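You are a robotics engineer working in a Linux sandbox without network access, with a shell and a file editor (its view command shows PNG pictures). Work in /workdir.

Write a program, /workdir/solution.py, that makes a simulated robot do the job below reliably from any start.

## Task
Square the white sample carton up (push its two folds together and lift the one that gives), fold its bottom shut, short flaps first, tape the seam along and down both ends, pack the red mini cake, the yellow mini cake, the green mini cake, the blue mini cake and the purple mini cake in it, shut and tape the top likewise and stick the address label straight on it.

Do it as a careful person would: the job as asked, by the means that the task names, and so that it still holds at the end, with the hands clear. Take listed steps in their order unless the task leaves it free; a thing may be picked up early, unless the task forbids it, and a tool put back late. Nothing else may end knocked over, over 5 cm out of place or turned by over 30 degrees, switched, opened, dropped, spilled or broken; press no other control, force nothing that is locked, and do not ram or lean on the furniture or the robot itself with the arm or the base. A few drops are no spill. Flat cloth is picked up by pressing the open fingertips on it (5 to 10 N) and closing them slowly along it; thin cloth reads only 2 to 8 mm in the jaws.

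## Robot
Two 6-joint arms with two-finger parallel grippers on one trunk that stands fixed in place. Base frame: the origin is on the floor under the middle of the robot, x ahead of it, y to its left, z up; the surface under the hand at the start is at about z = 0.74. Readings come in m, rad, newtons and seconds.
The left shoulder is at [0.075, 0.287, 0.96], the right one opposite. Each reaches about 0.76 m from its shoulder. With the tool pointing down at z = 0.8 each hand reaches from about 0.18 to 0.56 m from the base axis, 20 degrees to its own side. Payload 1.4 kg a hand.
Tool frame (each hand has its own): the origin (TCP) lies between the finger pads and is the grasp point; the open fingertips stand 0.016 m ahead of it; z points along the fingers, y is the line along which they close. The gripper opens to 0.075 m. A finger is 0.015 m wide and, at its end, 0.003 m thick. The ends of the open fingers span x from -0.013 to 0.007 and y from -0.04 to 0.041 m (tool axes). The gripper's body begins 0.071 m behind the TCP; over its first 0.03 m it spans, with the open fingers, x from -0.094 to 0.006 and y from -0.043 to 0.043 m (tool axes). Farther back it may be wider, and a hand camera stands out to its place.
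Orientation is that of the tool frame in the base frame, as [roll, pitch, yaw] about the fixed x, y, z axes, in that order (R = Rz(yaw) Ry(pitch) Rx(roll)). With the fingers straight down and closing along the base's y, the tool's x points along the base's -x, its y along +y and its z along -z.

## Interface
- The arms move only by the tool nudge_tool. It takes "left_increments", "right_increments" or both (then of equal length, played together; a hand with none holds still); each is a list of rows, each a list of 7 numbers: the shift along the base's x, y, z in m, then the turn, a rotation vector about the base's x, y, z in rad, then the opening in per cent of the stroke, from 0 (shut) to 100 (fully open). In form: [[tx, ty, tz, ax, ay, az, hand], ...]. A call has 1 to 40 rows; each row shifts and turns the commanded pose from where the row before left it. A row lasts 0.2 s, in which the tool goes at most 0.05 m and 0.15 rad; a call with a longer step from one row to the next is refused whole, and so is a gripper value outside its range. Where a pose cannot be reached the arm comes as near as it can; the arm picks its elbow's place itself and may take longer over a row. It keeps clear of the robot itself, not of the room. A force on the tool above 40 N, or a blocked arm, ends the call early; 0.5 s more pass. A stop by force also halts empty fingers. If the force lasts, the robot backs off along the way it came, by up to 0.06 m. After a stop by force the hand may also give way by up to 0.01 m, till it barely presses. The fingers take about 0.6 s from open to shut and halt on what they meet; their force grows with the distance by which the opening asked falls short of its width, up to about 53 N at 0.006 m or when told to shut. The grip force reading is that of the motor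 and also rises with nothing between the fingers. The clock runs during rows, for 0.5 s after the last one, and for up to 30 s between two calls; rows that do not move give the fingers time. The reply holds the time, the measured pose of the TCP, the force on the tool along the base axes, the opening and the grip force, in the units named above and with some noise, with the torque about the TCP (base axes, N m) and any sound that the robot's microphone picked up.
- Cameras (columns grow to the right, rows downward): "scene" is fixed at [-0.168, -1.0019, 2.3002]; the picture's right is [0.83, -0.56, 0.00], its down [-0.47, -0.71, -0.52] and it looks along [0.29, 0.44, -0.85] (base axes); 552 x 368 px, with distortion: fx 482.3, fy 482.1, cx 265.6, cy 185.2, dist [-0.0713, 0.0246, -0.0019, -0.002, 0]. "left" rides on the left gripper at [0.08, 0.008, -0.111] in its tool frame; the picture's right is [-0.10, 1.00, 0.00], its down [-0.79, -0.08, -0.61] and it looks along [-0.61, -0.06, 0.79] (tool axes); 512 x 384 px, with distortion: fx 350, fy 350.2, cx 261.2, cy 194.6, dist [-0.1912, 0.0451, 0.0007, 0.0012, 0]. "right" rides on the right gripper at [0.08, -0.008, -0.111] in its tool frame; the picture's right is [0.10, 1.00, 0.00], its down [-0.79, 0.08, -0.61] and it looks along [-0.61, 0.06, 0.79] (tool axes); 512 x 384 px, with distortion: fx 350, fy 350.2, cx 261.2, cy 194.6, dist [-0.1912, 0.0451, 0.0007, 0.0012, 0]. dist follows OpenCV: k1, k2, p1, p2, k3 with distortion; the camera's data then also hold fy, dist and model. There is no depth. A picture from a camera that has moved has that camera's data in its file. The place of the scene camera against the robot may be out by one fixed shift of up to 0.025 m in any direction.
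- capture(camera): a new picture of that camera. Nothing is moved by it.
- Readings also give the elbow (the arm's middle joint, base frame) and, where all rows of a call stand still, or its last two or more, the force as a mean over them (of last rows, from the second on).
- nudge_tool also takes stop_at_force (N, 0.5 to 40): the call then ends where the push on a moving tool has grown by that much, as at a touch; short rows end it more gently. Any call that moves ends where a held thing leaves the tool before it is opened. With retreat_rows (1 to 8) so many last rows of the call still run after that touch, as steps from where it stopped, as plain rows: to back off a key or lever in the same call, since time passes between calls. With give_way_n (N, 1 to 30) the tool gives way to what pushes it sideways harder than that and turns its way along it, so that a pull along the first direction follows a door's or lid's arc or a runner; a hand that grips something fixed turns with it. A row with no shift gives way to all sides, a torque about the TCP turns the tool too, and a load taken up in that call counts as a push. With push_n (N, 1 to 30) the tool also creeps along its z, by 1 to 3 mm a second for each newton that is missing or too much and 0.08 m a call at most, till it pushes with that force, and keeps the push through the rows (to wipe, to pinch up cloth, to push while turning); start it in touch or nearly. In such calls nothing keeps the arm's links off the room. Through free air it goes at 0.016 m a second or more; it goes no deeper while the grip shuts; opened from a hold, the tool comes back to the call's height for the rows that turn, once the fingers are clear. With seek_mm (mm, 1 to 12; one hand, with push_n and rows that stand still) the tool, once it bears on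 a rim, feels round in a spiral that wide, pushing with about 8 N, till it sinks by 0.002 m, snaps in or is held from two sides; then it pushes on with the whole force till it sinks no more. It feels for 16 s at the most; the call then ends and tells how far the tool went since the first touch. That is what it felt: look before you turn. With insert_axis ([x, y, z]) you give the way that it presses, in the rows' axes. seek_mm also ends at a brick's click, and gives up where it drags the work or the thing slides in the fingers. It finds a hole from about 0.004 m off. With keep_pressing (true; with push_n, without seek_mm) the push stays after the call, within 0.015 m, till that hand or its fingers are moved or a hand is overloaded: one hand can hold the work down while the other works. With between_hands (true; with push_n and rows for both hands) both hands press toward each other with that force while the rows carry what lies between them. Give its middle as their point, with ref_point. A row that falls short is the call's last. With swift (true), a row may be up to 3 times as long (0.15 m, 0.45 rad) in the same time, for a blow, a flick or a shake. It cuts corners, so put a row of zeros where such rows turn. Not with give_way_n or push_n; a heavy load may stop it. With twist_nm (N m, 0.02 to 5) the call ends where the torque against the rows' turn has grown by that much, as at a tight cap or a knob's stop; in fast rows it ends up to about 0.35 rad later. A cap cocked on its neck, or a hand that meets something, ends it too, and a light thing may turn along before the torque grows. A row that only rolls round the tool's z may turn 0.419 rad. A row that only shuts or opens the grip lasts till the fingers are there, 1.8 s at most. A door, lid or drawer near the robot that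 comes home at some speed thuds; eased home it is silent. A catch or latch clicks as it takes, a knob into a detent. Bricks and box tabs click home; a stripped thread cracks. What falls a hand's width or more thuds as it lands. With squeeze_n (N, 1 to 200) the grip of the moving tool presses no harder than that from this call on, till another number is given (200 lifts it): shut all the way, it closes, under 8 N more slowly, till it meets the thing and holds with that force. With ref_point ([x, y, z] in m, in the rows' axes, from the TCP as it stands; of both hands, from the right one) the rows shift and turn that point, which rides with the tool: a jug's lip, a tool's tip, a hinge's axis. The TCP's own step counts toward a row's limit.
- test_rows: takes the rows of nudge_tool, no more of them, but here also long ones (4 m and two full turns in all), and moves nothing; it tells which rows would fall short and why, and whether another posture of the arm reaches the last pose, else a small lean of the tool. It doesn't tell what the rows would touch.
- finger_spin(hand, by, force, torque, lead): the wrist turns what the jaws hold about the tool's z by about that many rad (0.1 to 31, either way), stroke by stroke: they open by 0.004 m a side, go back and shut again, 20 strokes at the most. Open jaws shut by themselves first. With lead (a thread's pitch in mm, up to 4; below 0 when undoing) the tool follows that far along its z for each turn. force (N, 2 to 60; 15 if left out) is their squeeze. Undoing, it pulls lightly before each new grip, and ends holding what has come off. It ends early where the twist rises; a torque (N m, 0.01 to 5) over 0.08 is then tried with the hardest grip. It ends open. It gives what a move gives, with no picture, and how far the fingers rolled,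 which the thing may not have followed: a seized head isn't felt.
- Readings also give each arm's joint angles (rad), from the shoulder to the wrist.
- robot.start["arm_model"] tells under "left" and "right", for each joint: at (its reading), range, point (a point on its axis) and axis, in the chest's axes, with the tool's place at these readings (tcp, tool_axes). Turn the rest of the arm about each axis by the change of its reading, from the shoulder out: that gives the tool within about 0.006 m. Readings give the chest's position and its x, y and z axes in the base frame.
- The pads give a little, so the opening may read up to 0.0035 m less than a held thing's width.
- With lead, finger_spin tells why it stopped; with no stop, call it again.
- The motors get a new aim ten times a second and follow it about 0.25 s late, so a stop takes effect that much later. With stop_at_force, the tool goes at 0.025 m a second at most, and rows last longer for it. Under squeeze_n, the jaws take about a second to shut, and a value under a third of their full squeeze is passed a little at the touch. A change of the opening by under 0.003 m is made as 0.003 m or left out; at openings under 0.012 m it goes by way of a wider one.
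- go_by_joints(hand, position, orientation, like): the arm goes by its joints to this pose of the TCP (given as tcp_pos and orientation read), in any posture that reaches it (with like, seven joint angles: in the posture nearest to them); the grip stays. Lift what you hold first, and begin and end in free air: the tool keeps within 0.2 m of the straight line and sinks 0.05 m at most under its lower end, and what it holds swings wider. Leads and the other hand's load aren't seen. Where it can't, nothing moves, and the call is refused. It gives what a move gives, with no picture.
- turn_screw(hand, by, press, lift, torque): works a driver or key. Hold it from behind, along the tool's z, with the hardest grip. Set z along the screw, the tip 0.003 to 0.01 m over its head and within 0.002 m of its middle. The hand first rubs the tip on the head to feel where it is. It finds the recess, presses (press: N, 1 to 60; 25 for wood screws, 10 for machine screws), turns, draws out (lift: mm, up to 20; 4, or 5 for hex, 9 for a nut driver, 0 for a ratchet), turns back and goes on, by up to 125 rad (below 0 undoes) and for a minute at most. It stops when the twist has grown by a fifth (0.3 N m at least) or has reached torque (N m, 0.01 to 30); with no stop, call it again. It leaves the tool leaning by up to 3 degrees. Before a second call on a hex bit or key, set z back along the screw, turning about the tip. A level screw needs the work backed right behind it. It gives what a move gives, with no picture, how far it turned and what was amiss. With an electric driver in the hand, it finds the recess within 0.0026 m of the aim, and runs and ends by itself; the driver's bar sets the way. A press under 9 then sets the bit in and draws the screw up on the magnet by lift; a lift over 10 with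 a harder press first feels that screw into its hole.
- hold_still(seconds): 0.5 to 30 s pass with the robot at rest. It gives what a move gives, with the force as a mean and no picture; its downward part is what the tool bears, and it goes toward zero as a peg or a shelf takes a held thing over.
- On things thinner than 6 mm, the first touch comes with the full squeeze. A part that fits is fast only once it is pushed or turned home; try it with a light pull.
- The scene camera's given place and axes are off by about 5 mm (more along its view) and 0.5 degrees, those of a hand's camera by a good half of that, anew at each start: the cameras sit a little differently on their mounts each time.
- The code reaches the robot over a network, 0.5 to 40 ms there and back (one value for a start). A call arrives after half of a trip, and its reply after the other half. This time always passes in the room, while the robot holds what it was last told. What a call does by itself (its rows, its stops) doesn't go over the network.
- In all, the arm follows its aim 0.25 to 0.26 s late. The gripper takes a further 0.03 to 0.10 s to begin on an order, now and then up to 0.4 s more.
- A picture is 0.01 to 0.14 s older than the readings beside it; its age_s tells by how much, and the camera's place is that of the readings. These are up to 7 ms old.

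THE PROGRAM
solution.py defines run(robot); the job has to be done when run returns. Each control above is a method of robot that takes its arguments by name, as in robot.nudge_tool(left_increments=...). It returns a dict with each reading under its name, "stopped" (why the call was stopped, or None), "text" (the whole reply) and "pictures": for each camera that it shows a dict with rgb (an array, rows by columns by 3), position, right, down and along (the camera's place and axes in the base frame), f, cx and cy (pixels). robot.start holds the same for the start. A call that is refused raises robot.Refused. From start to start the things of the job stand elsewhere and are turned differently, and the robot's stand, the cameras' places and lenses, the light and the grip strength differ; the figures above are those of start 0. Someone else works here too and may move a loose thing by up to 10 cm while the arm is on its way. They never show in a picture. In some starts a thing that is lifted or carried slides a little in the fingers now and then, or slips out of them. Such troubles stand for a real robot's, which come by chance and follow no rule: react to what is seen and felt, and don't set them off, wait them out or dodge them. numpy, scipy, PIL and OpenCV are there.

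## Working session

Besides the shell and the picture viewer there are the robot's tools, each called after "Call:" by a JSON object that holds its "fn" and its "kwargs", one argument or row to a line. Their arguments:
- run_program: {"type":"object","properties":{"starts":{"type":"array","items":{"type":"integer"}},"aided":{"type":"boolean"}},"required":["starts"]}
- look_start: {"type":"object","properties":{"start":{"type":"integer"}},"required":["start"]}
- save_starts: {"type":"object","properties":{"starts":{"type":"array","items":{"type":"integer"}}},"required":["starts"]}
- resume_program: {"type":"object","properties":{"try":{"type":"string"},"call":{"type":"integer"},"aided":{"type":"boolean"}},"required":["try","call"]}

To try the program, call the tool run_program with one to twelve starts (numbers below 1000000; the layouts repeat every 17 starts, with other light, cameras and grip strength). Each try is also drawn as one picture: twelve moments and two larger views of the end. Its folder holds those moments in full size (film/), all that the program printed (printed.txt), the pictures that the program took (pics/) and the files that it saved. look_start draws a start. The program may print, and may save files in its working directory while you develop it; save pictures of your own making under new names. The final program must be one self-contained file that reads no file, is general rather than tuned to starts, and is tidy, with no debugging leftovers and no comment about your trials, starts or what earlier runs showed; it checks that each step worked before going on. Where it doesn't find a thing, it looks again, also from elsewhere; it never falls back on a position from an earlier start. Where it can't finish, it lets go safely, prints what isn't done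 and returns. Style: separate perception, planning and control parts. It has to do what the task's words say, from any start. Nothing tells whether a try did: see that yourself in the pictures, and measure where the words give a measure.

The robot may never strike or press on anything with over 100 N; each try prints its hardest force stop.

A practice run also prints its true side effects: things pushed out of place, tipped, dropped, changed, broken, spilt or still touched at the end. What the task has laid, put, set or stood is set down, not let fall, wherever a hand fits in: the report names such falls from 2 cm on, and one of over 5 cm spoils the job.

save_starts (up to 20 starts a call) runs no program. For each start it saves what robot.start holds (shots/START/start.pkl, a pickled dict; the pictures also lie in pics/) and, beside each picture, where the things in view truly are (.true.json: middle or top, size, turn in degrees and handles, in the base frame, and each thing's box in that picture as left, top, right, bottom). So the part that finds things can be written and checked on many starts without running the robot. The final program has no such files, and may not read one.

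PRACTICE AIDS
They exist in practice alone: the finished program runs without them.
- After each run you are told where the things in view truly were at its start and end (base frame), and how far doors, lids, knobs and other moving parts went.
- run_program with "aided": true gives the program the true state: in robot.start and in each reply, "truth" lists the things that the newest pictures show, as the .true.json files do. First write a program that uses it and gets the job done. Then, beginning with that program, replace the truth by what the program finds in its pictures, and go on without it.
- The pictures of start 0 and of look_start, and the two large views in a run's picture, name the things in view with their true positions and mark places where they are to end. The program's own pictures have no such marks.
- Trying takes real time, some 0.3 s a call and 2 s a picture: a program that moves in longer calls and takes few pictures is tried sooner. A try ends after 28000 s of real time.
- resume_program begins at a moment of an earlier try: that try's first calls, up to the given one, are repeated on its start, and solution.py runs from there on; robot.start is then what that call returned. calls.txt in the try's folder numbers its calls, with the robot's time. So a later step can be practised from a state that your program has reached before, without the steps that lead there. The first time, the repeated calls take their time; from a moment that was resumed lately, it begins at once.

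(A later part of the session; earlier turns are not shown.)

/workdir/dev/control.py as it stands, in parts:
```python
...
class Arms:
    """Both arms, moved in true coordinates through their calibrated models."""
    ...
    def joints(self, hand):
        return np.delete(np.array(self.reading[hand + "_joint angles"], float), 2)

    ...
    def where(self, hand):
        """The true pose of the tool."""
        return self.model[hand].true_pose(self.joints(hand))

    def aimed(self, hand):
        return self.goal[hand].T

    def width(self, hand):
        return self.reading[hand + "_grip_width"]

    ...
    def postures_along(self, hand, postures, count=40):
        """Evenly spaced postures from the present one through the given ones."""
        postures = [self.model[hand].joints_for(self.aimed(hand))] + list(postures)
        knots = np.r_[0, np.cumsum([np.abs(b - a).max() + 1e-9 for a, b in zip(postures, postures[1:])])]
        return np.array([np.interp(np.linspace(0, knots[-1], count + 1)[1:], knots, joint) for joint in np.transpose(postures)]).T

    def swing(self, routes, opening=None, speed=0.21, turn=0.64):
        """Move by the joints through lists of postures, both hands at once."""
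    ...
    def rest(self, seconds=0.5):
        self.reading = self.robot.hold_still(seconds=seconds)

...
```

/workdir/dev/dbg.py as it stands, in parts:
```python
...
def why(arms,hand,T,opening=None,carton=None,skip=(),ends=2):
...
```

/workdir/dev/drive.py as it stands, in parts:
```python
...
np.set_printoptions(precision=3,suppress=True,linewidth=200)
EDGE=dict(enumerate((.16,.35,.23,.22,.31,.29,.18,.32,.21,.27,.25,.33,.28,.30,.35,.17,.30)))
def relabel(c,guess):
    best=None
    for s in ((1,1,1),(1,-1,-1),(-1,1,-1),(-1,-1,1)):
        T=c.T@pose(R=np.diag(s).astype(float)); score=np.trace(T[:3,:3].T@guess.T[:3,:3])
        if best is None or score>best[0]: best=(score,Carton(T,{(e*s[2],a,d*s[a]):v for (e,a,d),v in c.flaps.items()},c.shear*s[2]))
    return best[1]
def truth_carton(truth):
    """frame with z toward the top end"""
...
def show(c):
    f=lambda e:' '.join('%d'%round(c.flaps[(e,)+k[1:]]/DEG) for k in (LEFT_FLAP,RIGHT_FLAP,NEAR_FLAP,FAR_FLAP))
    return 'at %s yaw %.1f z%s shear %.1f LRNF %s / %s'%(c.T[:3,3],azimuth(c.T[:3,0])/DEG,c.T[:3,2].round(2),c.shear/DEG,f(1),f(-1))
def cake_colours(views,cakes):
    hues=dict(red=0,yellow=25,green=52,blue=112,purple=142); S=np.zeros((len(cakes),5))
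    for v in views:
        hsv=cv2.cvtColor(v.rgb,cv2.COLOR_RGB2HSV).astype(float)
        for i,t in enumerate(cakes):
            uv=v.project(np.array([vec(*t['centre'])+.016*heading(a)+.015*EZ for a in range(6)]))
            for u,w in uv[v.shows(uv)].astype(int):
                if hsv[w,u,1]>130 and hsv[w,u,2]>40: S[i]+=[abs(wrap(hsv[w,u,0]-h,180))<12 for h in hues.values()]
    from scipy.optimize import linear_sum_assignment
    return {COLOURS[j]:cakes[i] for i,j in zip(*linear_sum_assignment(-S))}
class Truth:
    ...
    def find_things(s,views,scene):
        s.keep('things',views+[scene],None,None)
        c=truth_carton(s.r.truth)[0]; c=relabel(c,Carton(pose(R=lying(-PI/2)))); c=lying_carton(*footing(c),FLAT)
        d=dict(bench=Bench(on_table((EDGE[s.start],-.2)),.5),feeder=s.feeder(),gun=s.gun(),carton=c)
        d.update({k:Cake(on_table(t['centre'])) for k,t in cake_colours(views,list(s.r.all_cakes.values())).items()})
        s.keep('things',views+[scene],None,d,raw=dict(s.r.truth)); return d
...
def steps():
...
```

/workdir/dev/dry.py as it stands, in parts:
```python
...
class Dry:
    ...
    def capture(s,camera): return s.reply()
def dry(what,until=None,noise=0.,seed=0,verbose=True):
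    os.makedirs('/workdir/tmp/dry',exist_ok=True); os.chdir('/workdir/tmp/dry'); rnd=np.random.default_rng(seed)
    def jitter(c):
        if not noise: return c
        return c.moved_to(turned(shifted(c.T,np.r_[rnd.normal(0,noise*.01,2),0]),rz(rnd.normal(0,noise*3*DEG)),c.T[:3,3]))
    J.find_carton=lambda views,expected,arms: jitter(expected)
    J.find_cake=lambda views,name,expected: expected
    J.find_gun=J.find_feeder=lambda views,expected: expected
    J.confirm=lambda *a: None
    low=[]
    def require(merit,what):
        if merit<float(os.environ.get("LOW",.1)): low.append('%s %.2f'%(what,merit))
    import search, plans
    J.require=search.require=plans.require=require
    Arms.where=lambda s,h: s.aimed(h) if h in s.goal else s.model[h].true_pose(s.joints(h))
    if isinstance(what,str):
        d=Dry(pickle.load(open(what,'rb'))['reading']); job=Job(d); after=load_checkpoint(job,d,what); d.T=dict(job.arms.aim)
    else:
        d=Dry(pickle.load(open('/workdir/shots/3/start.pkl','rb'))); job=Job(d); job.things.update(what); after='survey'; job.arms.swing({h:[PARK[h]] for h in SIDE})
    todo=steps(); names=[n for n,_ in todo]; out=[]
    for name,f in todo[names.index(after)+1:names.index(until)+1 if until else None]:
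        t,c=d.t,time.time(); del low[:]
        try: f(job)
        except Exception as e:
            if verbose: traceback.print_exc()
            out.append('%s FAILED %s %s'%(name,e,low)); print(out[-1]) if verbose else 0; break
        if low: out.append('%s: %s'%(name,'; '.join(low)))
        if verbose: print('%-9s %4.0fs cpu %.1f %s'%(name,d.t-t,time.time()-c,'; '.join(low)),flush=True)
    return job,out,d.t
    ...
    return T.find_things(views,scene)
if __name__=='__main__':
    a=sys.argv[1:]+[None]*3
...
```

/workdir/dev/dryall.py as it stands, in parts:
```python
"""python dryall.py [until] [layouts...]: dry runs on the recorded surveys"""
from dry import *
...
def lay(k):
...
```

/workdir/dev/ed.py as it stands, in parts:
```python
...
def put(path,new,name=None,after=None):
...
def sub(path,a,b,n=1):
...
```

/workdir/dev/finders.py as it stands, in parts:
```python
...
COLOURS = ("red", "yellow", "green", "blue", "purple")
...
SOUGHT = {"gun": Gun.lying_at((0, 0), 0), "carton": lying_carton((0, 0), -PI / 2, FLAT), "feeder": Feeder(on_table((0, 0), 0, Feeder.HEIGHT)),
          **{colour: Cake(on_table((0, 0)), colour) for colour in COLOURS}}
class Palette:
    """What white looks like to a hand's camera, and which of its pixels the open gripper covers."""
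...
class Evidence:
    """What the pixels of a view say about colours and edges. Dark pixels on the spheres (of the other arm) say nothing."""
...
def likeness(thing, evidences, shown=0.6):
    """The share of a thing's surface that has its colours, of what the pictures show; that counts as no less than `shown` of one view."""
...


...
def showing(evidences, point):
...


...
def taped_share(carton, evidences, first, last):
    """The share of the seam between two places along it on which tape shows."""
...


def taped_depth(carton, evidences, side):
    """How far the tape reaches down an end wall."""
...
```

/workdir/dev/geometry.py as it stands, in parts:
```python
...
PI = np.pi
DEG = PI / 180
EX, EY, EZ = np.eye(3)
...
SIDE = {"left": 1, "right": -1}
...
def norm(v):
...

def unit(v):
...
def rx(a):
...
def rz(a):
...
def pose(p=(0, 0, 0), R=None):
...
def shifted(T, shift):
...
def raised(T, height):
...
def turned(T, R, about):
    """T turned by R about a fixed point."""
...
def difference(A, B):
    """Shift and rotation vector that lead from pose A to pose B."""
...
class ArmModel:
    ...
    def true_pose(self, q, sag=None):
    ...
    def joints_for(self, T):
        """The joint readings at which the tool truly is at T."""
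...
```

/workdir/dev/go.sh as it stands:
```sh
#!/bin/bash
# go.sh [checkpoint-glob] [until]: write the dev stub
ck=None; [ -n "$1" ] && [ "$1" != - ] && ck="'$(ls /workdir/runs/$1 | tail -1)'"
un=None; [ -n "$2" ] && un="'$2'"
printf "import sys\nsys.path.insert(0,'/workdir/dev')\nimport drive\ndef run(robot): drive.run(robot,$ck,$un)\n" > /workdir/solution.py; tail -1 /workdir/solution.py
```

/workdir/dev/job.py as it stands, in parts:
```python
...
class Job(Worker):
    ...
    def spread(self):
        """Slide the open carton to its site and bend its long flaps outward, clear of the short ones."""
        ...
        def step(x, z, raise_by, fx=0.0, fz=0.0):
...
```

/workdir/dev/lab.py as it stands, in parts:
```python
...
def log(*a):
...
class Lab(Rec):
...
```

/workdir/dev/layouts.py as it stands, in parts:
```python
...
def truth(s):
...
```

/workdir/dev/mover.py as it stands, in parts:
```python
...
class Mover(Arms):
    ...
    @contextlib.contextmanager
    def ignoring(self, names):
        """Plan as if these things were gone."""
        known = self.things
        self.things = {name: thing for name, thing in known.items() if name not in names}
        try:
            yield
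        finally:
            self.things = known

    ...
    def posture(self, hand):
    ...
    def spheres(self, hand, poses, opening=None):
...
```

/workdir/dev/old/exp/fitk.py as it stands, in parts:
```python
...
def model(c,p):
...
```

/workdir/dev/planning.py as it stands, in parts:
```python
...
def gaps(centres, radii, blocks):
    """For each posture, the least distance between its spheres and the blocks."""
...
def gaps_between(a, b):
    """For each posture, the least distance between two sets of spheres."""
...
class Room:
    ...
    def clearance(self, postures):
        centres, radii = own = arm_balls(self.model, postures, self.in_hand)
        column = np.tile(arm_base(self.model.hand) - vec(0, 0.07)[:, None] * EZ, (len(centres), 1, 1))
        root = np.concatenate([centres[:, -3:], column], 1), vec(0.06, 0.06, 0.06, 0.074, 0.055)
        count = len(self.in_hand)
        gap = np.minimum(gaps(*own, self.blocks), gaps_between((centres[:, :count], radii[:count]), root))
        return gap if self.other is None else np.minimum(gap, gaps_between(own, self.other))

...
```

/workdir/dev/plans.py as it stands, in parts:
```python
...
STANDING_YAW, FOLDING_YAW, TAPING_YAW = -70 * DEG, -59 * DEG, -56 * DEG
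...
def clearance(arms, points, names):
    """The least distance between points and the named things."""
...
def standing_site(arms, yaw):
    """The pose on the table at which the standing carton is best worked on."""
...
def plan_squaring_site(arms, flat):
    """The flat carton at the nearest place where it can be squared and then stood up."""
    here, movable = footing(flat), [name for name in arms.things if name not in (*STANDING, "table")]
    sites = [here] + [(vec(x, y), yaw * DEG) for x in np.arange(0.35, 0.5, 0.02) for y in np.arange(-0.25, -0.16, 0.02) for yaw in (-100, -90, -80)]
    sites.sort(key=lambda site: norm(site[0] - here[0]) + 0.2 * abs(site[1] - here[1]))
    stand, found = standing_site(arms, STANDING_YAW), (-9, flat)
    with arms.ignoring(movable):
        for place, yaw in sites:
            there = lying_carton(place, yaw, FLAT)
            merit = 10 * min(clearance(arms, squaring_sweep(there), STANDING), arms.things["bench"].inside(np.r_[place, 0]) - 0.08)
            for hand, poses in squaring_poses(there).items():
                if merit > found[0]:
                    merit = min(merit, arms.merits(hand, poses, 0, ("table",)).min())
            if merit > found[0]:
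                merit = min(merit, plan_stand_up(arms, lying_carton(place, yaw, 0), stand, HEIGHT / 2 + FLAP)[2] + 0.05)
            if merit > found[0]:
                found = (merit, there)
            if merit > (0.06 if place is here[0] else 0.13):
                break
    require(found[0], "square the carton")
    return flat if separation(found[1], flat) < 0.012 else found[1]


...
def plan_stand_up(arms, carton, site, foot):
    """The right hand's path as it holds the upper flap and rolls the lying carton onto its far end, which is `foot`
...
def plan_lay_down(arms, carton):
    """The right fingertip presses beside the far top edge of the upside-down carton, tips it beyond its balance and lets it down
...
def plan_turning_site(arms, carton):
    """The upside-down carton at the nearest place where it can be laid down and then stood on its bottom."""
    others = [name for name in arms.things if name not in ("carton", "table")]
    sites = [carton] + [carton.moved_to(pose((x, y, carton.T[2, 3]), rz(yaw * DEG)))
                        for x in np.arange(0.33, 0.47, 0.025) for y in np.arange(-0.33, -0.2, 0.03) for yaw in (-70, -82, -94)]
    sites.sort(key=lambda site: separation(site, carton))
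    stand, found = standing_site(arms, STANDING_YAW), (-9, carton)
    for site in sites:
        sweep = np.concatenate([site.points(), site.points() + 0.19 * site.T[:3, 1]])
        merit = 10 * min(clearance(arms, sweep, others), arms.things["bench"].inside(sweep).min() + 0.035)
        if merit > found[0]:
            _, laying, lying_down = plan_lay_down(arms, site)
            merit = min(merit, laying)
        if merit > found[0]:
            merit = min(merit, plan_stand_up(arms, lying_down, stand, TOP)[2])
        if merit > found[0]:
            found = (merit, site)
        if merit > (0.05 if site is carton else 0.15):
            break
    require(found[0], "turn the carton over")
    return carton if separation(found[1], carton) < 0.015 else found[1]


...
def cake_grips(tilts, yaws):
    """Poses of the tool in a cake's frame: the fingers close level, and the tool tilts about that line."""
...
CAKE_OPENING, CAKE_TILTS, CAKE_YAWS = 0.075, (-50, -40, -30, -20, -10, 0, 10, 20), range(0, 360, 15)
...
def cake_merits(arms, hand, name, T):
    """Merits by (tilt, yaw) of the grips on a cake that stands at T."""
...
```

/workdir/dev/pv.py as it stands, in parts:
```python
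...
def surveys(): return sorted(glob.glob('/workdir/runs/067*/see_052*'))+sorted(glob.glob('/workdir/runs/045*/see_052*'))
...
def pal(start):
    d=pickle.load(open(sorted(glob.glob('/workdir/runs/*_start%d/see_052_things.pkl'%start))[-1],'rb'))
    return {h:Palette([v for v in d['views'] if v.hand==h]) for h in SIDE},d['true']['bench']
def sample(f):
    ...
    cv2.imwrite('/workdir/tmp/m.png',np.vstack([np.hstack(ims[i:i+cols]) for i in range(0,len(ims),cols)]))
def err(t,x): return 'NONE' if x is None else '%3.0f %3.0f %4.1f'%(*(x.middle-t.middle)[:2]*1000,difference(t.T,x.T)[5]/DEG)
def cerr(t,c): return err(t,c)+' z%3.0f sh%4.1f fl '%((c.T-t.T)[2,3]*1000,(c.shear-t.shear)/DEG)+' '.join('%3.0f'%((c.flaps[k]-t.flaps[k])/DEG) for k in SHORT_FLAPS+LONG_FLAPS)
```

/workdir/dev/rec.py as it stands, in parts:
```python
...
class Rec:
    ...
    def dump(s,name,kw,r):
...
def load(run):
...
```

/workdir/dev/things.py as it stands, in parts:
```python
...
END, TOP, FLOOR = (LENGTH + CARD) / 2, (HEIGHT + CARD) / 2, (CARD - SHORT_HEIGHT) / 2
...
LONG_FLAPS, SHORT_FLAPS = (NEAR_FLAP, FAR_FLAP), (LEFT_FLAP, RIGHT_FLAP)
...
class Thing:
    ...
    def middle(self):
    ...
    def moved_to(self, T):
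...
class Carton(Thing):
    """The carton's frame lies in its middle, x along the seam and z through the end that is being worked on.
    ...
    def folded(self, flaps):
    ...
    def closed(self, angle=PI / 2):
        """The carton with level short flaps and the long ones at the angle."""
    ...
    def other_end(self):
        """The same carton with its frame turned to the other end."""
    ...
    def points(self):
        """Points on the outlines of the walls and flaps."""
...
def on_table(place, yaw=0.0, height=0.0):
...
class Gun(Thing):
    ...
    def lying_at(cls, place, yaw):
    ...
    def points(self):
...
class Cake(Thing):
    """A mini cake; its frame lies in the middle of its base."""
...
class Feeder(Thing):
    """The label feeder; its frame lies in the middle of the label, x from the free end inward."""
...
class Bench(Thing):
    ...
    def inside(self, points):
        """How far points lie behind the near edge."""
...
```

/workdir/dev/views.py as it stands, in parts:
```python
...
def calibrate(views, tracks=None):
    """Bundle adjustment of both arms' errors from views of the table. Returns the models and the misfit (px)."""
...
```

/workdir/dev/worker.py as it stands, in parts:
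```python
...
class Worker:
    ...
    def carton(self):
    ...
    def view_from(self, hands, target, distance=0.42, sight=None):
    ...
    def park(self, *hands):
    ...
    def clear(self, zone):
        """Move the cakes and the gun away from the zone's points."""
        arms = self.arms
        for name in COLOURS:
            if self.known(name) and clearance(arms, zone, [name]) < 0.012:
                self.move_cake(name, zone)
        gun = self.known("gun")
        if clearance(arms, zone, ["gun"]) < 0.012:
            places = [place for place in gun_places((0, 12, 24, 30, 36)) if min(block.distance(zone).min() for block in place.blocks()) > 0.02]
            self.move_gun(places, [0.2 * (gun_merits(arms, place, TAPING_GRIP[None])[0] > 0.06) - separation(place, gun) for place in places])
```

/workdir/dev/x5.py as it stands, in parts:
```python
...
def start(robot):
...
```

```bash
cd /workdir/dev && df -h /workdir | tail -1 && du -sh /workdir/runs && export OMP_NUM_THREADS=1 OPENBLAS_NUM_THREADS=1 && cat > /tmp/e.py <<'E'
s=open('drive.py').read()
a=s.index('EDGE=dict'); b=s.index('def relabel'); c=s.index('def cake_colours')
s=s[:a]+'import worker as W\n'+s[b:c]+'''def err(t,x): return 'NONE' if x is None else '%.0f %.0f %.1f'%(*(x.middle-t.middle)[:2]*1000,difference(t.T,x.T)[5]/DEG*bool(x.TURN))
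def cerr(t,c): return err(t,c)+' z%.0f sh%.1f fl '%((c.T-t.T)[2,3]*1000,(c.shear-t.shear)/DEG)+' '.join('%.0f'%((c.flaps[k]-t.flaps[k])/DEG) for k in SHORT_FLAPS+LONG_FLAPS)
NAMES=['survey','upend','bottom','turn',*COLOURS,'top','label']
def true_thing(lab,name,near):
    if name=='gun': t=lab.truth['red tape gun']; return Gun.lying_at(t['centre'],t['yaw']*DEG)
    if name=='feeder': t=lab.truth['address label']; return Feeder(pose(t['centre'],rz((t['yaw']+90)*DEG)))
    if name in COLOURS: return Cake(on_table(min(lab.cakes if lab.n>60 else lab.all_cakes.values(),key=lambda t:norm(t['centre']-near.middle))['centre']),name)
    fresh={k:t for k,t in lab.truth.items() if t['n']>lab.n-2 or lab.n<60}
    c,e=truth_carton({**{k:t for k,t in lab.truth.items() if 'wall' in k and not any('wall' in f for f in fresh)},**fresh})
    for k,t in lab.truth.items():
        w=k.split()
        if w[-1]=='flap': c.flaps[(1 if w[1]=='top' else -1,int(w[0] in('front','back')),1 if w[0] in('right','front') else -1)]=t['now']*DEG
    return relabel(c,near)
class Stop(Exception): pass
class DevJob(Job):
    stage=0; troubles=0; limit=99
    def true(s,name,near):
        try: return true_thing(s.arms.robot,name,near)
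        except Exception: return None
    def keep(s,kind,**k):
        a=s.arms; pickle.dump(dict(kind=kind,views=k.pop('views',None) or [e.view for e in s.seen],n=a.robot.n,arms=[a.spheres(h,a.where(h)) for h in SIDE],things=dict(s.things),**k),open('see_%03d_%s.pkl'%(a.robot.n,kind),'wb'))
    def survey(s):
        def cal(views):
            m=calibrate(views); s.views=views; log('MISFIT %.2f'%m[1]); return m
        W.calibrate=cal; super().survey(); true={k:s.true(k,s.things[k]) for k in SOUGHT}
        s.keep('things',views=s.__dict__.pop('views'),true={**s.things,**true})
        log('FOUND',*['%s %s [%s]'%(k,s.things[k].middle[:2].round(2),true[k] and err(true[k],s.things[k])) for k in SOUGHT])
    def see_carton(s,*g,**k):
        guesses=g or s.guesses or [s.carton]; before=dict(s.things); c=super().see_carton(*g,**k); t=s.true('carton',c)
        log('SEE',s.arms.robot.n,sys._getframe(1).f_code.co_name,show(c),'off',err(guesses[0],c),'like %.2f'%likeness(c,s.seen),'ERR',t and cerr(t,c))
        for n in ('gun',*COLOURS):
            if s.things.get(n) is not before.get(n): log('MOVED',n,err(before[n],s.things[n]))
        s.keep('carton',expected=guesses[0],guesses=guesses,true=t or c)
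        if not k: checkpoint(s)
        return c
    def still_there(s,name,hand,*a,**k):
        e=s.things[name]
        try: return super().still_there(name,hand,*a,**k)
        finally:
            x=s.things.get(name); t=s.true(name,x or e); log('THING',s.arms.robot.n,name,'off',err(e,x),'like %.2f'%likeness(x or e,s.seen),'ERR',t and err(t,x)); s.keep(name if name not in COLOURS else 'cake',expected=e,true=t or x)
    def lift(s,hand,name,*a):
        if name=='gun': log('STAYS %.2f'%likeness(s.things[name],s.seen,.05)); s.keep('near',expected=s.things[name],true=s.things[name])
        log('LIFT',s.arms.robot.n,hand,name,'width %.4f'%s.arms.width(hand)); super().lift(hand,name,*a)
    def is_taped(s):
        if not s.carton.shut: return False
        a=taped_share(s.carton,s.seen,-.115,.115),taped_depth(s.carton,s.seen,-1); r=super().is_taped()
        log('TAPE %.2f %.3f'%a,'%.3f'%taped_depth(s.carton,s.seen,1),r); s.keep('tape',expected=s.carton,true=s.carton); return r
    def recover(s):
        log('RECOVER',s.arms.robot.n)
        try: super().recover()
        except Exception: log(traceback.format_exc()); raise
    def attempt(s,step,tries=4):
        def f():
            try: step()
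            except (Failure,s.arms.robot.Refused) as e:
                log('TROUBLE',s.arms.robot.n,e,'<',*[x.name+':%d'%x.lineno for x in traceback.extract_tb(e.__traceback__)[1:]]); s.arms.look('scene'); s.troubles+=1
                if s.troubles>s.limit: raise Stop
                raise
        return super().attempt(f,tries)
def checkpoint(job):
    a=job.arms; lab=a.robot; d={k:v for k,v in a.__dict__.items() if k not in('robot','reading')}
    for f in glob.glob('ck_%03d_*'%lab.n): os.remove(f)
    pickle.dump(dict(arms=d,job={k:v for k,v in job.__dict__.items() if k not in('arms','things','seen','troubles','limit')},n=lab.n,truth=lab.truth,cakes=lab.cakes,all_cakes=lab.all_cakes,
        reading={k:v for k,v in a.reading.items() if k!='pictures'}),open('ck_%03d_%s.pkl'%(lab.n,(NAMES+['end'])[job.stage]),'wb'))
def load_checkpoint(job,lab,f):
    d=pickle.load(open(f,'rb')); job.arms.__dict__.update(d['arms']); job.arms.reading=d['reading']; job.things=job.arms.things; job.__dict__.update(d['job'])
    lab.n,lab.truth,lab.cakes,lab.all_cakes=d['n'],d['truth'],d['cakes'],d['all_cakes']
def run(robot,ck=None,until=None,limit=5):
    lab=Lab(robot); t0=time.time()
    if ck:
        class S: start=pickle.load(open(ck,'rb'))['reading']
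        job=DevJob(S); job.arms.robot=lab; load_checkpoint(job,lab,ck); job.look(SIDE)
    else: job=DevJob(lab)
    job.limit=limit; steps=job.steps(); last=NAMES.index(until)+1 if until else len(steps)
    try:
        while job.stage<last and job.attempt(steps[job.stage][1]):
            log('DONE',lab.n,NAMES[job.stage],'t=%.0f real=%.0f cpu=%.0f'%(job.arms.reading['time'],time.time()-t0,time.process_time())); job.stage+=1; checkpoint(job)
        if job.stage==len(steps): job.attempt(job.return_gun,3); job.park(*SIDE)
        print('reached',(NAMES+['end'])[job.stage])
    except Exception as e:
        log(traceback.format_exc()); print('FAILED',lab.n,NAMES[min(job.stage,10)],repr(e))
'''
open('drive.py','w').write(s)
s=open('dry.py').read()
s=s[:s.index('def dry(')]+'''class DryJob(Job):
    noise=0
    def jitter(s,c):
        return c.moved_to(turned(shifted(c.T,np.r_[s.rnd.normal(0,s.noise*.01,2),0]),rz(s.rnd.normal(0,s.noise*3*DEG)),c.T[:3,3]))
    def look(s,hands,on_wood=None): s.arms.rest(); s.pics+=len(hands); return []
    def is_taped(s):
        if s.carton.shut:
            s.view_from(["right"], s.carton.at(END, 0, 0.02), 0.33, s.carton.T[:3, :3] @ vec(-0.75, 0.3, -0.6))
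            J.require(unit(tf(s.arms.aimed('right'),(.08,0,-.111))-s.carton.at(END,0,TOP))@s.carton.T[:3,0]-.3,'wall view')
        return False
    def is_labelled(s): return False
def dry(what,until=None,noise=0.,seed=0,verbose=True):
    os.makedirs('/workdir/tmp/dry',exist_ok=True); os.chdir('/workdir/tmp/dry')
    W.find_carton=lambda guesses,ev: guesses[0] if sys._getframe(2).f_code.co_name in('make_room','slide_to','hold_long_flaps','pack') else job.jitter(guesses[0])
    W.find=lambda t,*a,**k:t; W.likeness=W.stays=J.share=lambda *a:1; W.find_moved=lambda *a:{}; J.holds=lambda *a:True
    J.confirm=W.confirm=lambda *a: None
    low=[]
    def require(merit,what):
        if merit<float(os.environ.get("LOW",.1)): low.append('%s %.2f'%(what,merit))
    import search, plans
    J.require=W.require=search.require=plans.require=require
    Arms.where=lambda s,h: s.aimed(h) if h in s.goal else s.model[h].true_pose(s.joints(h))
    Arms.width=lambda s,h: .022 if h in job.loads and job.loads[h][0]=='gun' else .05
    if isinstance(what,str):
        d=Dry(pickle.load(open(what,'rb'))['reading']); job=DryJob(d); load_checkpoint(job,d,what); d.T=dict(job.arms.aim)
    else:
        d=Dry(pickle.load(open('/workdir/shots/3/start.pkl','rb'))); job=DryJob(d); job.things.update(what); job.stage=1; job.arms.swing({h:[PARK[h]] for h in SIDE})
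    job.noise,job.rnd,job.pics=noise,np.random.default_rng(seed),0; out=[]
    for name,(_,f) in list(zip(NAMES+['home'],job.steps()+[(0,job.return_gun)]))[job.stage:NAMES.index(until)+1 if until else None]:
        t,c=d.t,time.time(); del low[:]
        try: f()
        except Exception as e:
            if verbose: traceback.print_exc()
            out.append('%s FAILED %r %s %s'%(name,e,low,[x.name for x in traceback.extract_tb(e.__traceback__)[1:]])); print(out[-1]) if verbose else 0; break
        if low: out.append('%s: %s'%(name,'; '.join(low)))
        if verbose: print('%-9s %4.0fs cpu %.1f %s'%(name,d.t-t,time.time()-c,'; '.join(low)),flush=True)
    return job,out,d.t
def layout(k): return pickle.load(open('/workdir/tmp/lay_%d.pkl'%(k%17),'rb'))
if __name__=='__main__':
    a=sys.argv[1:]+[None]*3
    job,_,t=dry(layout(int(a[0])) if a[0].isdigit() else a[0],a[1] if a[1]!='-' else None,float(a[2] or 0)); print('total %.0f s, %d pictures'%(t,job.pics))
'''
open('dry.py','w').write(s)
s=open('dryall.py').read()
s=s[:s.index('REC=')]+s[s.index("if __name__"):].replace('lay(k)','layout(k)')
open('dryall.py','w').write(s)
s=open('pv.py').read()
s=s[:s.index('def err(')].replace("'/workdir/runs/*_start%d/see_052_things.pkl'","'/workdir/runs/*_start%d/see_0*_things.pkl'")
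open('pv.py','w').write(s)
E
./py /tmp/e.py; sed -i 's/drive.run(robot,$ck,$un)/drive.run(robot,$ck,$un,${3:-5})/' go.sh; cat > /tmp/a.py <<'E'
from pv import *
for s in (10,11):
    views=pickle.load(open('/workdir/runs/006_start%d/survey.pkl'%s,'rb'))[0]
    P={h:Palette([v for v in views if v.hand==h]) for h in SIDE}
    th=find_things([Evidence(v,P[v.hand]) for v in views]); pickle.dump(th,open('/workdir/tmp/lay_%d.pkl'%s,'wb')); print(s,{k:t.middle[:2].round(2) for k,t in th.items()})
for f in surveys():
    d=sample(f); th=pickle.load(open('/workdir/tmp/lay_%d.pkl'%(int(f.split('/')[-2][9:])%17),'rb'))
    print(' '.join('%.2f'%likeness(th[k],showing(d['ev'],th[k].middle)) for k in SOUGHT))
E
(./py /tmp/a.py > /tmp/o0 2>&1 & ./py dry.py 3; wait; cat /tmp/o0); cat rough.py | head -30
```

```text
/dev/vda        252G  2.9G   79G   4% /
1.3G	/workdir/runs
upend      115s cpu 5.7 square the carton 0.08; stand the carton up 0.03
bottom     248s cpu 3.1 
turn        72s cpu 7.0 
red         31s cpu 1.0 
yellow      31s cpu 0.8 pack the yellow cake 0.09
green       32s cpu 0.9 
blue        50s cpu 3.6 move the blue cake -0.06; take the blue cake -0.05; pack the blue cake 0.05; take the blue cake 0.01
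purple      51s cpu 1.4 
top        222s cpu 2.7 
label       65s cpu 0.8 
home        19s cpu 0.2 
total 940 s, 71 pictures
10 {'bench': array([ 0.22, -0.2 ]), 'board': array([ 0.72, -0.25]), 'gun': array([ 0.47, -0.68]), 'carton': array([ 0.49, -0.36]), 'feeder': array([0.57, 0.03]), 'red': array([0.27, 0.2 ]), 'yellow': array([0.26, 0.01]), 'green': array([ 0.36, -0.08]), 'blue': array([0.47, 0.16]), 'purple': array([0.42, 0.06])}
11 {'bench': array([ 0.3, -0.2]), 'board': array([ 0.81, -0.44]), 'gun': array([ 0.51, -0.68]), 'carton': array([ 0.53, -0.35]), 'feeder': array([ 0.68, -0.  ]), 'red': array([0.45, 0.17]), 'yellow': array([ 0.39, -0.08]), 'green': array([0.55, 0.04]), 'blue': array([0.54, 0.13]), 'purple': array([ 0.5 , -0.05])}
0.92 0.99 0.93 0.93 0.90 0.90 0.92 0.92
0.92 1.00 0.95 0.90 0.93 0.96 0.87 0.90
0.93 1.00 0.95 0.94 0.94 0.94 0.89 0.94
0.92 1.00 0.92 0.95 0.86 0.94 0.88 0.95
0.90 1.00 0.92 0.92 0.86 0.93 0.86 0.91
0.92 0.99 0.92 0.94 0.90 0.94 0.94 0.94
0.94 1.00 0.93 0.93 0.87 0.93 0.88 0.96
0.92 1.00 0.95 0.91 0.91 0.94 0.91 0.94
0.93 1.00 0.94 0.93 0.89 0.92 0.89 0.91
0.87 0.99 0.92 0.94 0.88 0.89 0.88 0.85
0.93 1.00 0.93 0.91 0.90 0.95 0.89 0.91
0.94 1.00 0.94 0.94 0.88 0.93 0.91 0.91
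0.94 0.99 0.97 0.93 0.91 0.95 0.89 0.93
0.90 1.00 0.94 0.93 0.90 0.93 0.87 0.92
from dry import *
from layouts import truth
def rough(s):
    st=pickle.load(open(f'/workdir/shots/{s}/start.pkl','rb')); v=View(st['pictures']['scene']); d,ck=truth(s)
    c=d.get('carton') or {1:dict(centre=(.53,-.165),yaw=-87),7:dict(centre=(.484,-.19),yaw=-89)}[s]; t=d['address label']
    g=plane_grid(pose((0,0,.79)),(.1,.8),(-.9,-.45),.002); h=cv2.cvtColor(v.sample(v.rgb,v.project(g)),cv2.COLOR_RGB2HSV); m=((h[...,0]<7)|(h[...,0]>175))&(h[...,1]>150)&(h[...,2]>90)
    P=g[m][:,:2]; u=np.linalg.svd(P-P.mean(0),full_matrices=False)[2][0]; u*=np.sign(u[0]); dist=cv2.distanceTransform(cv2.morphologyEx(m.astype(np.uint8),cv2.MORPH_CLOSE,np.ones((5,5))),2,5); hub=g.reshape(-1,3)[dist.argmax()]
    yaw=np.clip(azimuth(u)-12*DEG,-15*DEG,42*DEG); gun=Gun(on_table(hub,yaw,.029)@pose((.1045,-.059,0)))
    if s==8: gun=Gun.lying_at((.37,-.69),-8*DEG)
    L=dict(bench=Bench(on_table((EDGE[s],-.2)),.5),feeder=Feeder(pose(t['centre'],rz((t['yaw']+90)*DEG))),gun=gun,carton=lying_carton(c['centre'],c['yaw']*DEG,FLAT))
    L.update({k:Cake(on_table(t['centre'])) for k,t in cake_colours([v],ck).items()}); return L
if __name__=='__main__':
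    for s in map(int,sys.argv[1:]):
        L=rough(s); g=L['gun']; job,out,t=dry(L,None,float(os.environ.get('NOISE',0)),s,False); print(s,'gun',tf(g.T,g.MIDDLE)[:2].round(2),round(azimuth(g.T[:3,0])/DEG),'%.0fs'%t,' | '.join(out),flush=True)
```

```bash
cd /workdir/dev && export OMP_NUM_THREADS=1 OPENBLAS_NUM_THREADS=1 && cat dbg.py && cat > da.sh <<'E'
#!/bin/bash
# da.sh until layouts...: dry runs, two at a time
export OMP_NUM_THREADS=1 OPENBLAS_NUM_THREADS=1; u=$1; shift
echo "$@" | tr ' ' '\n' | xargs -P2 -I{} /workdir/dev/py dryall.py $u {} | sort -n
E
chmod +x da.sh; time LOW=.04 ./da.sh - 0 1 2 4 5 6 7 8 9 10 11 12 13 14 15
```

```text
from dry import *
def ck(pattern):
    f=sorted(glob.glob('/workdir/runs/'+pattern))[-1]
    d=Dry(pickle.load(open(f,'rb'))['reading']); job=Job(d); load_checkpoint(job,d,f); d.T=dict(job.arms.aim); return job
def att(T):
    z=T[:3,2]; a=azimuth(z); p=np.arcsin(-z[2]); R=(rz(a)@ry(p-PI/2)@FINGERS_DOWN).T@T[:3,:3]
    return tuple(round(x/DEG) for x in (a,p,azimuth(R[:,0])))
def why(arms,hand,T,opening=None,carton=None,skip=(),ends=2):
    m=arms.model[hand]; q=m.rough_joints(T); M=np.minimum(q-JOINT_LOW,JOINT_HIGH-q); M[2]=min(M[2],.6*(q[2]-ELBOW_STRAIGHT-.2))
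    S=arms.shape(hand,opening)[ends:]; C,R=arm_balls(m,q,S); w=[]
    for name,t in arms.things.items():
        bl=(carton or t).blocks(skip) if name=='carton' else t.blocks()
        D=np.array([b.distance(C[0])-R for b in bl]); k,j=np.unravel_index(D.argmin(),D.shape); w.append((D.min(),'%s%d/b%d'%(name,k,j+ends)))
    w.append((Room(m,S,[Block(np.eye(4),(5,6),(5,6),(5,6))]).clearance(q)[0],'self'))
    return '%s %s J%d %.2f '%(tf(T,TIP),att(T),M.argmin()+1,M.min())+' '.join('%s %.0f'%(n,1000*d) for d,n in sorted(w)[:2])
0 gun [ 0.4  -0.65] 4 carton [ 0.36 -0.23] -110 901s 
1 gun [ 0.61 -0.53] -3 carton [ 0.53 -0.15] -87 943s 
2 gun [ 0.57 -0.62] 36 carton [ 0.43 -0.16] -62 894s 
4 gun [ 0.47 -0.61] 8 carton [ 0.48 -0.23] -90 394s turn FAILED Failure('a pose is beyond the reach of the right arm') [] ['turn_over', 'lay_down', 'travel', 'swing', 'follow', 'command_for']
5 gun [ 0.6  -0.64] -17 carton [ 0.55 -0.24] -110 962s 
6 gun [ 0.36 -0.56] 5 carton [ 0.38 -0.14] -96 909s 
7 gun [ 0.59 -0.58] 13 carton [ 0.46 -0.19] -88 973s 
8 gun [ 0.37 -0.71] -4 carton [ 0.4  -0.33] -112 916s upend: drag the carton 0.00
9 gun [ 0.49 -0.68] 4 carton [ 0.41 -0.23] -82 885s 
10 gun [ 0.47 -0.68] 41 carton [ 0.43 -0.29] -46 374s turn FAILED Failure('a pose is beyond the reach of the right arm') [] ['turn_over', 'lay_down', 'travel', 'swing', 'follow', 'command_for']
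11 gun [ 0.51 -0.68] 17 carton [ 0.56 -0.27] -116 940s 
12 gun [ 0.44 -0.74] 6 carton [ 0.45 -0.32] -94 960s 
13 gun [ 0.56 -0.57] 4 carton [ 0.47 -0.19] -48 902s 
14 gun [ 0.61 -0.47] 11 carton [ 0.5  -0.12] -71 931s turn: turn the carton over -0.01; turn the carton over -0.01; lay the carton down -0.01
15 gun [ 0.51 -0.54] 1 carton [ 0.31 -0.2 ] -96 875s 
real	3m16.843s
user	6m9.433s
sys	0m3.184s
```

```bash
cd /workdir/dev && export OMP_NUM_THREADS=1 OPENBLAS_NUM_THREADS=1 && sed -n 166,232p geometry.py && cat > /tmp/a.py <<'E'
from dbg import *
sw=Arms.swing
def swing(s,routes,*a,**k):
    try: return sw(s,routes,*a,**k)
    except Failure:
        for h,r in routes.items():
            print(h,s.posture(h),r)
            for q in s.postures_along(h,r):
                p=s.model[h].joints_for(s.model[h].true_pose(q))
                if norm(p-q)>.01: print(q,p)
        raise
Arms.swing=swing
dry(layout(4),'turn',verbose=False)
E
cat > /tmp/b.py <<'E'
from dbg import *
job,_,_=dry(layout(3),'green',verbose=False); a=job.arms
print({k:t.middle.round(2) for k,t in job.things.items() if hasattr(t,'T')})
c=job.things['blue']
for h in SIDE:
    m=cake_merits(a,h,'blue',c.T); G=cake_grips(CAKE_TILTS,CAKE_YAWS)
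    for k in np.argsort(-m.ravel())[:4]: print(h,m.ravel()[k].round(2),why(a,h,raised(c.T@G[k],.008),.075,ends=0),'|',why(a,h,raised(c.T@G[k],.06),.075,ends=0))
E
(./py /tmp/a.py > /tmp/o0 & ./py /tmp/b.py; wait; cat /tmp/o0)
```

```text
def forward(hand, q):
    return chain(hand, q)[0]


def inverse(hand, T):
    """Joint angles (elbow up) for one tool pose or an array of them; beyond reach the elbow's angle turns negative."""
    s, R = -SIDE[hand], T[..., :3, :3]
    w = T[..., :3, 3] - R @ WRIST_TO_TCP - arm_base(hand)
    swing = np.arctan2(w[..., 1], w[..., 0])
    c, n = np.cos(swing)[..., None], np.sin(swing)[..., None]
    ahead, across, up = c * R[..., 0, :] + n * R[..., 1, :], c * R[..., 1, :] - n * R[..., 0, :], R[..., 2, :]
    yaw = np.arcsin(np.clip(across[..., 2], -1, 1))
    pitch = wrap(np.arctan2(-up[..., 2], ahead[..., 2]) - PI / 2) + PI / 2
    roll = np.arctan2(across[..., 0], across[..., 1])
    r, h = np.hypot(w[..., 0], w[..., 1]) - 0.02 - 0.074 * np.cos(pitch), w[..., 2] + 0.074 * np.sin(pitch)
    upper, fore = 0.264, np.hypot(0.245, 0.06)
    cosine = (r * r + h * h - upper ** 2 - fore ** 2) / (2 * upper * fore)
    bend = np.arccos(np.clip(cosine, -1, 1))
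    shoulder = np.arctan2(r, h) - np.arctan2(fore * np.sin(bend), upper + fore * np.cos(bend))
    elbow = bend + ELBOW_STRAIGHT
    return np.stack([s * swing, shoulder, np.where(cosine > 1, 0.9 - cosine, elbow), pitch - shoulder - elbow + PI / 2,
                     PI / 2 - s * yaw, s * roll], -1)


def joint_margin(q):
    """How far (rad) postures are from the joints' ends and from the stretched elbow."""
    return np.minimum(np.minimum(q - JOINT_LOW, JOINT_HIGH - q).min(-1), 0.6 * (q[..., 2] - ELBOW_STRAIGHT - 0.2))


class ArmModel:
    """How the true arm differs from its readings: joint zeros, base, camera mount and sag."""
    SPREAD = np.r_[vec(0.4, 0.7, 0.7, 2.5, 2, 2) * DEG, [0.012] * 3, vec(1, 1.5, 0.7) * DEG, [0.003] * 3, [0.3 * DEG] * 3]
    FLEX = vec(0, 0.05, 0.02, 0.5, 0.8, 0.5) * DEG
    PLAY = vec(0, 0, 0, 0.13, 0.07, 0) * DEG

    def __init__(self, hand, errors=None):
        self.hand = hand
        self.errors = np.zeros(18) if errors is None else errors
        self.zeros = self.errors[:6]
        self.base = shifted(turned(np.eye(4), expm(self.errors[9:12]), arm_base(hand)), self.errors[6:9])
        self.mount = pose(self.errors[12:15], expm(self.errors[15:]))
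        self.load = (0.0, vec(0, 0, 0))

    def sag(self, q):
        T, places, axes = chain(self.hand, q)
        centres = np.array([(places[1] + places[2]) / 2, (places[2] + places[3]) / 2, (places[3] + places[4]) / 2,
                            tf(T, (-0.044, 0, -0.17)), tf(T, (-0.035, 0, -0.11)), tf(T, self.load[1])])
        weights = 9.81 * vec(1.3, 0.9, 0.4, 0.35, 0.65, self.load[0])
        torque = np.zeros(6)
        for j in range(1, 6):
            lever = weights[j - 1:] @ (centres[j - 1:] - places[j])
            torque[j] = lever[0] * axes[j, 1] - lever[1] * axes[j, 0]
        return self.FLEX * torque + self.PLAY * np.tanh(torque / 0.03)

    def true_pose(self, q, sag=None):
        return self.base @ forward(self.hand, q + self.zeros + (self.sag(q) if sag is None else sag))

    def joints_for(self, T):
        """The joint readings at which the tool truly is at T."""
        q = self.rough_joints(T)
        return q - self.sag(q)

    def rough_joints(self, poses):
        return inverse(self.hand, inv(self.base) @ poses) - self.zeros

    def margin(self, poses):
        return joint_margin(self.rough_joints(poses))
{'bench': array([ 0.23, -0.2 ,  0.74]), 'board': array([ 0.77, -0.28,  0.74]), 'carton': array([ 0.44, -0.21,  0.79]), 'feeder': array([0.56, 0.07, 0.8 ]), 'purple': array([0.37, 0.22, 0.76]), 'blue': array([ 0.57, -0.1 ,  0.76]), 'gun': array([ 0.46, -0.68,  0.77])}
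left -0.12 [ 0.577 -0.107  0.765] (-45, 50, 0) J3 0.08 carton11/b22 -7 blue0/b2 1 | [ 0.577 -0.107  0.817] (-45, 50, 0) J3 -0.03 carton11/b10 -8 blue0/b1 38
left -0.22 [ 0.579 -0.109  0.767] (-45, 40, 0) J3 0.37 carton11/b23 -14 blue0/b2 1 | [ 0.579 -0.109  0.819] (-45, 40, 0) J3 0.35 carton11/b10 -11 feeder1/b28 18
left -0.31 [ 0.576 -0.111  0.767] (-60, 40, 0) J3 0.31 feeder0/b28 -21 blue0/b2 1 | [ 0.576 -0.111  0.819] (-60, 40, 0) J3 0.29 carton11/b10 -10 feeder0/b28 9
left -0.35 [ 0.579 -0.105  0.765] (-30, 50, 0) J3 0.08 carton11/b22 -23 blue0/b3 1 | [ 0.579 -0.105  0.817] (-30, 50, 0) J3 -0.04 carton11/b12 -14 blue0/b1 38
right -0.05 [ 0.575 -0.097  0.762] (30, 70, 0) J3 0.26 carton11/b26 -4 blue0/b3 1 | [ 0.575 -0.097  0.814] (30, 70, 0) J3 0.18 carton11/b25 2 blue0/b0 36
right -0.08 [ 0.576 -0.106  0.763] (-45, 60, 0) J3 0.17 carton11/b22 0 blue0/b2 1 | [ 0.576 -0.106  0.815] (-45, 60, 0) J3 0.08 carton11/b12 -5 blue0/b0 37
right -0.08 [ 0.573 -0.095  0.762] (60, 70, 0) J3 0.19 carton11/b26 -5 blue0/b3 1 | [ 0.573 -0.095  0.814] (60, 70, 0) J3 0.09 carton11/b14 -3 blue0/b1 36
right -0.08 [ 0.575 -0.099  0.762] (15, 70, 0) J3 0.26 carton11/b26 -5 blue0/b2 1 | [ 0.575 -0.099  0.814] (15, 70, 0) J3 0.19 carton11/b25 0 blue0/b1 36
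left [ 1.225  0.435  1.017  1.103  2.002 -1.171] [array([-0.5 , -0.3 ,  1.7 ,  1.3 ,  1.57,  0.  ])]
right [ 0.843 -0.932  2.437  1.138  2.329 -0.839] [array([ 0.286, -1.144,  1.317,  1.455,  1.965,  0.054]), array([0.111, 0.019, 1.397, 1.302, 1.868, 0.771]), array([0.086, 0.378, 1.331, 1.278, 1.67 , 1.039])]
[ 0.547 -1.045  1.842  1.306  2.136 -0.365] [-2.594 -0.639  1.888  2.933  1.006  2.777]
[ 0.514 -1.057  1.776  1.325  2.114 -0.312] [-2.627 -0.565  1.833  2.973  1.027  2.829]
[ 0.482 -1.07   1.71   1.344  2.093 -0.26 ] [-2.66  -0.49   1.779  3.012  1.049  2.882]
[ 0.449 -1.082  1.644  1.362  2.072 -0.207] [-2.693 -0.416  1.725  3.052  1.07   2.935]
[ 0.416 -1.095  1.578  1.381  2.05  -0.154] [-2.726 -0.343  1.673  3.091  1.091  2.987]
[ 0.383 -1.107  1.512  1.4    2.029 -0.102] [-2.759 -0.269  1.621  3.129  1.113  3.04 ]
[ 0.35  -1.12   1.446  1.418  2.007 -0.049] [-2.792 -0.197  1.57   3.167  1.134  3.093]
[ 0.317 -1.132  1.38   1.437  1.986  0.004] [-2.824 -0.124  1.52   3.204  1.156 -3.138]
[ 0.285 -1.141  1.317  1.455  1.965  0.056] [-2.856 -0.059  1.473  3.24   1.177 -3.086]
[ 0.275 -1.075  1.322  1.446  1.959  0.097] [-2.866 -0.124  1.461  3.256  1.182 -3.045]
[ 0.266 -1.009  1.326  1.437  1.954  0.137] [-2.876 -0.189  1.448  3.272  1.188 -3.004]
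[ 0.256 -0.943  1.331  1.429  1.948  0.178] [-2.886 -0.253  1.435  3.287  1.193 -2.964]
[ 0.246 -0.877  1.335  1.42   1.943  0.219] [-2.896 -0.317  1.421  3.303  1.199 -2.923]
[ 0.236 -0.811  1.34   1.411  1.937  0.26 ] [-2.906 -0.38   1.407  3.318  1.204 -2.882]
[ 0.226 -0.745  1.344  1.402  1.932  0.3  ] [-2.916 -0.442  1.392  3.333  1.21  -2.841]
```

```bash
cd /workdir/dev && export OMP_NUM_THREADS=1 OPENBLAS_NUM_THREADS=1 && cat > /tmp/e.py <<'E'
from ed import *
sub('planning.py','''        gap = np.minimum(gaps(*own, self.blocks), gaps_between((centres[:, :count], radii[:count]), root))
''','''        gap = np.min([gaps(*own, self.blocks), gaps_between((centres[:, :count], radii[:count]), root), wrist_reach(postures) - 0.08], 0)
''')
put('geometry.py','''
def wrist_reach(postures):
    """How far the wrist lies ahead of the arm's upright axis."""
    upper, fore, hand = np.cumsum(np.atleast_2d(postures)[:, 1:4], 1).T
    return 0.02 + 0.264 * np.sin(upper) + 0.245 * np.sin(fore) - 0.06 * np.cos(fore) + 0.074 * np.sin(hand)
''',after='joint_margin')
put('mover.py','''
    def supposing(self, changes):
        """Plan as if the named things were as given; None stands for gone."""
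        known = self.things
        self.things = {name: thing for name, thing in {**known, **changes}.items() if thing}
        try:
            yield
        finally:
            self.things = known
''',name='ignoring')
sub('plans.py','arms.ignoring(movable)','arms.supposing(dict.fromkeys(movable))')
put('plans.py','''
def hemmed_in(arms, name):
    """Whether a cake will be harder to take than is wise once the open carton stands at its site."""
    def merit():
        return max(cake_merits(arms, hand, name, arms.things[name].T).max() for hand in SIDE)

    now = merit()
    with arms.supposing({"carton": Carton(raised(standing_site(arms, FOLDING_YAW), TOP)).closed().other_end().spread()}):
        return merit() < min(0.12, now - 0.02)
'''.replace('Carton(raised(standing_site(arms, FOLDING_YAW), TOP)).closed().other_end().spread()','ready_to_pack(standing_site(arms, FOLDING_YAW))'),after='cake_merits')
put('things.py','''
def ready_to_pack(site):
    """A carton that stands on its shut bottom with its long flaps spread."""
    return Carton(site @ pose(TOP * EZ, rx(PI))).closed().other_end().folded({key: -25 * DEG for key in LONG_FLAPS})
''',after='footing')
sub('worker.py','if self.known(name) and clearance(arms, zone, [name]) < 0.012:','if self.known(name) and (clearance(arms, zone, [name]) < 0.012 or hemmed_in(arms, name)):')
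sub('worker.py','''"""Move the cakes and the gun away from the zone's points."""''','''"""Move the cakes and the gun away from the zone's points, and fetch cakes that the carton would hem in."""''')
E
./py /tmp/e.py; cat > /tmp/b.py <<'E'
from dbg import *
job,_,_=dry(layout(14),'bottom',verbose=False); arms=job.arms; carton=job.carton
print({k:t.middle.round(2) for k,t in job.things.items() if hasattr(t,'T')})
others = [name for name in arms.things if name not in ("carton", "table")]; stand=standing_site(arms,STANDING_YAW); print(stand[:2,3])
for x in (.405,.43,.455):
  for y in (-.3,-.24,-.18):
    s=''
    for yaw in (-70,-82,-94):
        site=carton.moved_to(pose((x,y,carton.T[2,3]),rz(yaw*DEG))); sweep = np.concatenate([site.points(), site.points() + 0.19 * site.T[:3, 1]])
        _,l,ld=plan_lay_down(arms,site)
        s+=' | %.2f %.2f %.2f %.2f'%(10*clearance(arms,sweep,others),10*(arms.things['bench'].inside(sweep).min()+.035),l,plan_stand_up(arms,ld,stand,TOP)[2])
    print(x,y,s)
E
(./py dry.py 3 purple > /tmp/o0 & ./py /tmp/b.py; wait; cat /tmp/o0)
```

```text
{'bench': array([ 0.35, -0.2 ,  0.74]), 'board': array([ 0.81, -0.16,  0.74]), 'carton': array([ 0.45, -0.21,  0.88]), 'feeder': array([0.7 , 0.18, 0.8 ]), 'red': array([0.45, 0.07, 0.76]), 'yellow': array([0.58, 0.32, 0.76]), 'green': array([0.39, 0.17, 0.76]), 'blue': array([0.41, 0.27, 0.76]), 'purple': array([0.54, 0.11, 0.76]), 'gun': array([ 0.52, -0.6 ,  0.77])}
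[ 0.44 -0.21]
0.405 -0.3  | 1.19 -0.34 0.12 0.51 | 1.07 -0.12 0.07 0.50 | 0.71 -0.25 0.07 0.57
0.405 -0.24  | 1.15 -0.29 0.05 0.53 | 1.28 -0.06 0.01 0.57 | 1.11 -0.20 0.07 0.52
0.405 -0.18  | 0.70 -0.23 -0.02 0.57 | 0.91 -0.01 -0.02 0.56 | 1.01 -0.14 0.05 0.50
0.43 -0.3  | 1.01 -0.09 0.00 0.52 | 1.04 0.13 -0.02 0.56 | 0.73 -0.00 -0.01 0.57
0.43 -0.24  | 0.91 -0.04 -0.02 0.51 | 1.04 0.19 -0.03 0.57 | 0.87 0.05 -0.01 0.54
0.43 -0.18  | 0.73 0.02 -0.05 0.55 | 0.93 0.24 -0.03 0.57 | 0.77 0.11 -0.00 0.50
0.455 -0.3  | 0.77 0.15 -0.05 0.55 | 0.90 0.38 -0.06 0.57 | 0.73 0.25 -0.06 0.57
0.455 -0.24  | 0.67 0.21 -0.05 0.52 | 0.79 0.44 -0.07 0.57 | 0.63 0.30 -0.06 0.56
0.455 -0.18  | 0.57 0.27 -0.06 0.53 | 0.69 0.49 -0.07 0.57 | 0.52 0.36 -0.06 0.50
upend      113s cpu 2.8 square the carton 0.08; stand the carton up 0.03
bottom     248s cpu 3.6 
turn        71s cpu 7.4 
red         30s cpu 1.0 
yellow      31s cpu 1.1 pack the yellow cake 0.09
green       32s cpu 1.1 
blue        50s cpu 4.2 move the blue cake -0.06; take the blue cake -0.05; pack the blue cake 0.05; take the blue cake 0.01
purple      51s cpu 1.5 
total 630 s, 51 pictures
```

```bash
cd /workdir/dev && export OMP_NUM_THREADS=1 OPENBLAS_NUM_THREADS=1 && cat > /tmp/e.py <<'E'
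from ed import *
sub('plans.py','inside(sweep).min() + 0.035','inside(sweep).min() + 0.06')
sub('plans.py','np.arange(-0.33, -0.2, 0.03)','np.arange(-0.36, -0.2, 0.03)')
sub('plans.py','HEIGHT / 2 + FLAP)[2] + 0.05','HEIGHT / 2 + FLAP)[2] + 0.02')
E
./py /tmp/e.py; cat > /tmp/b.py <<'E'
from dbg import *
job,_,_=dry(layout(3),'survey',verbose=False); a=job.arms
c=job.things['blue']; print(c.T)
def pr():
  for h in SIDE:
    m=cake_merits(a,h,'blue',c.T); G=cake_grips(CAKE_TILTS,CAKE_YAWS)
    for k in np.argsort(-m.ravel())[:1]: print(h,m.ravel()[k].round(2),why(a,h,raised(c.T@G[k],.008),.075,ends=0),'|',why(a,h,raised(c.T@G[k],.06),.075,ends=0))
pr()
with a.supposing({"carton": ready_to_pack(standing_site(a, FOLDING_YAW))}): print(show(a.things['carton'])); pr()
E
./py /tmp/b.py
```

```text
[[ 1.     0.     0.     0.538]
 [ 0.     1.     0.    -0.088]
 [ 0.     0.     1.     0.74 ]
 [ 0.     0.     0.     1.   ]]
left 0.31 [ 0.551 -0.088  0.767] (0, 40, 0) J3 0.36 blue0/b3 1 green0/b28 21 | [ 0.551 -0.088  0.819] (0, 40, 0) J3 0.34 blue0/b0 40 feeder0/b3 53
right 0.4 [ 0.55  -0.084  0.767] (15, 40, 0) J3 0.87 blue0/b2 1 table0/b0 26 | [ 0.55  -0.084  0.819] (15, 40, 0) J3 0.86 blue0/b0 40 feeder0/b1 53
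at [ 0.44  -0.21   0.792] yaw -59.0 z[0. 0. 1.] shear -0.0 LRNF 0 0 -25 -25 / 90 90 90 90
left -0.25 [ 0.544 -0.097  0.765] (-60, 50, 0) J3 0.31 feeder1/b28 -16 carton11/b22 -14 | [ 0.544 -0.097  0.817] (-60, 50, 0) J3 0.26 carton11/b15 -17 feeder1/b28 33
right -0.08 [ 0.54  -0.082  0.762] (75, 70, -180) J6 -0.05 carton11/b21 -24 blue0/b3 1 | [ 0.54  -0.082  0.814] (75, 70, -180) J6 -0.05 carton11/b13 -21 blue0/b1 34
```

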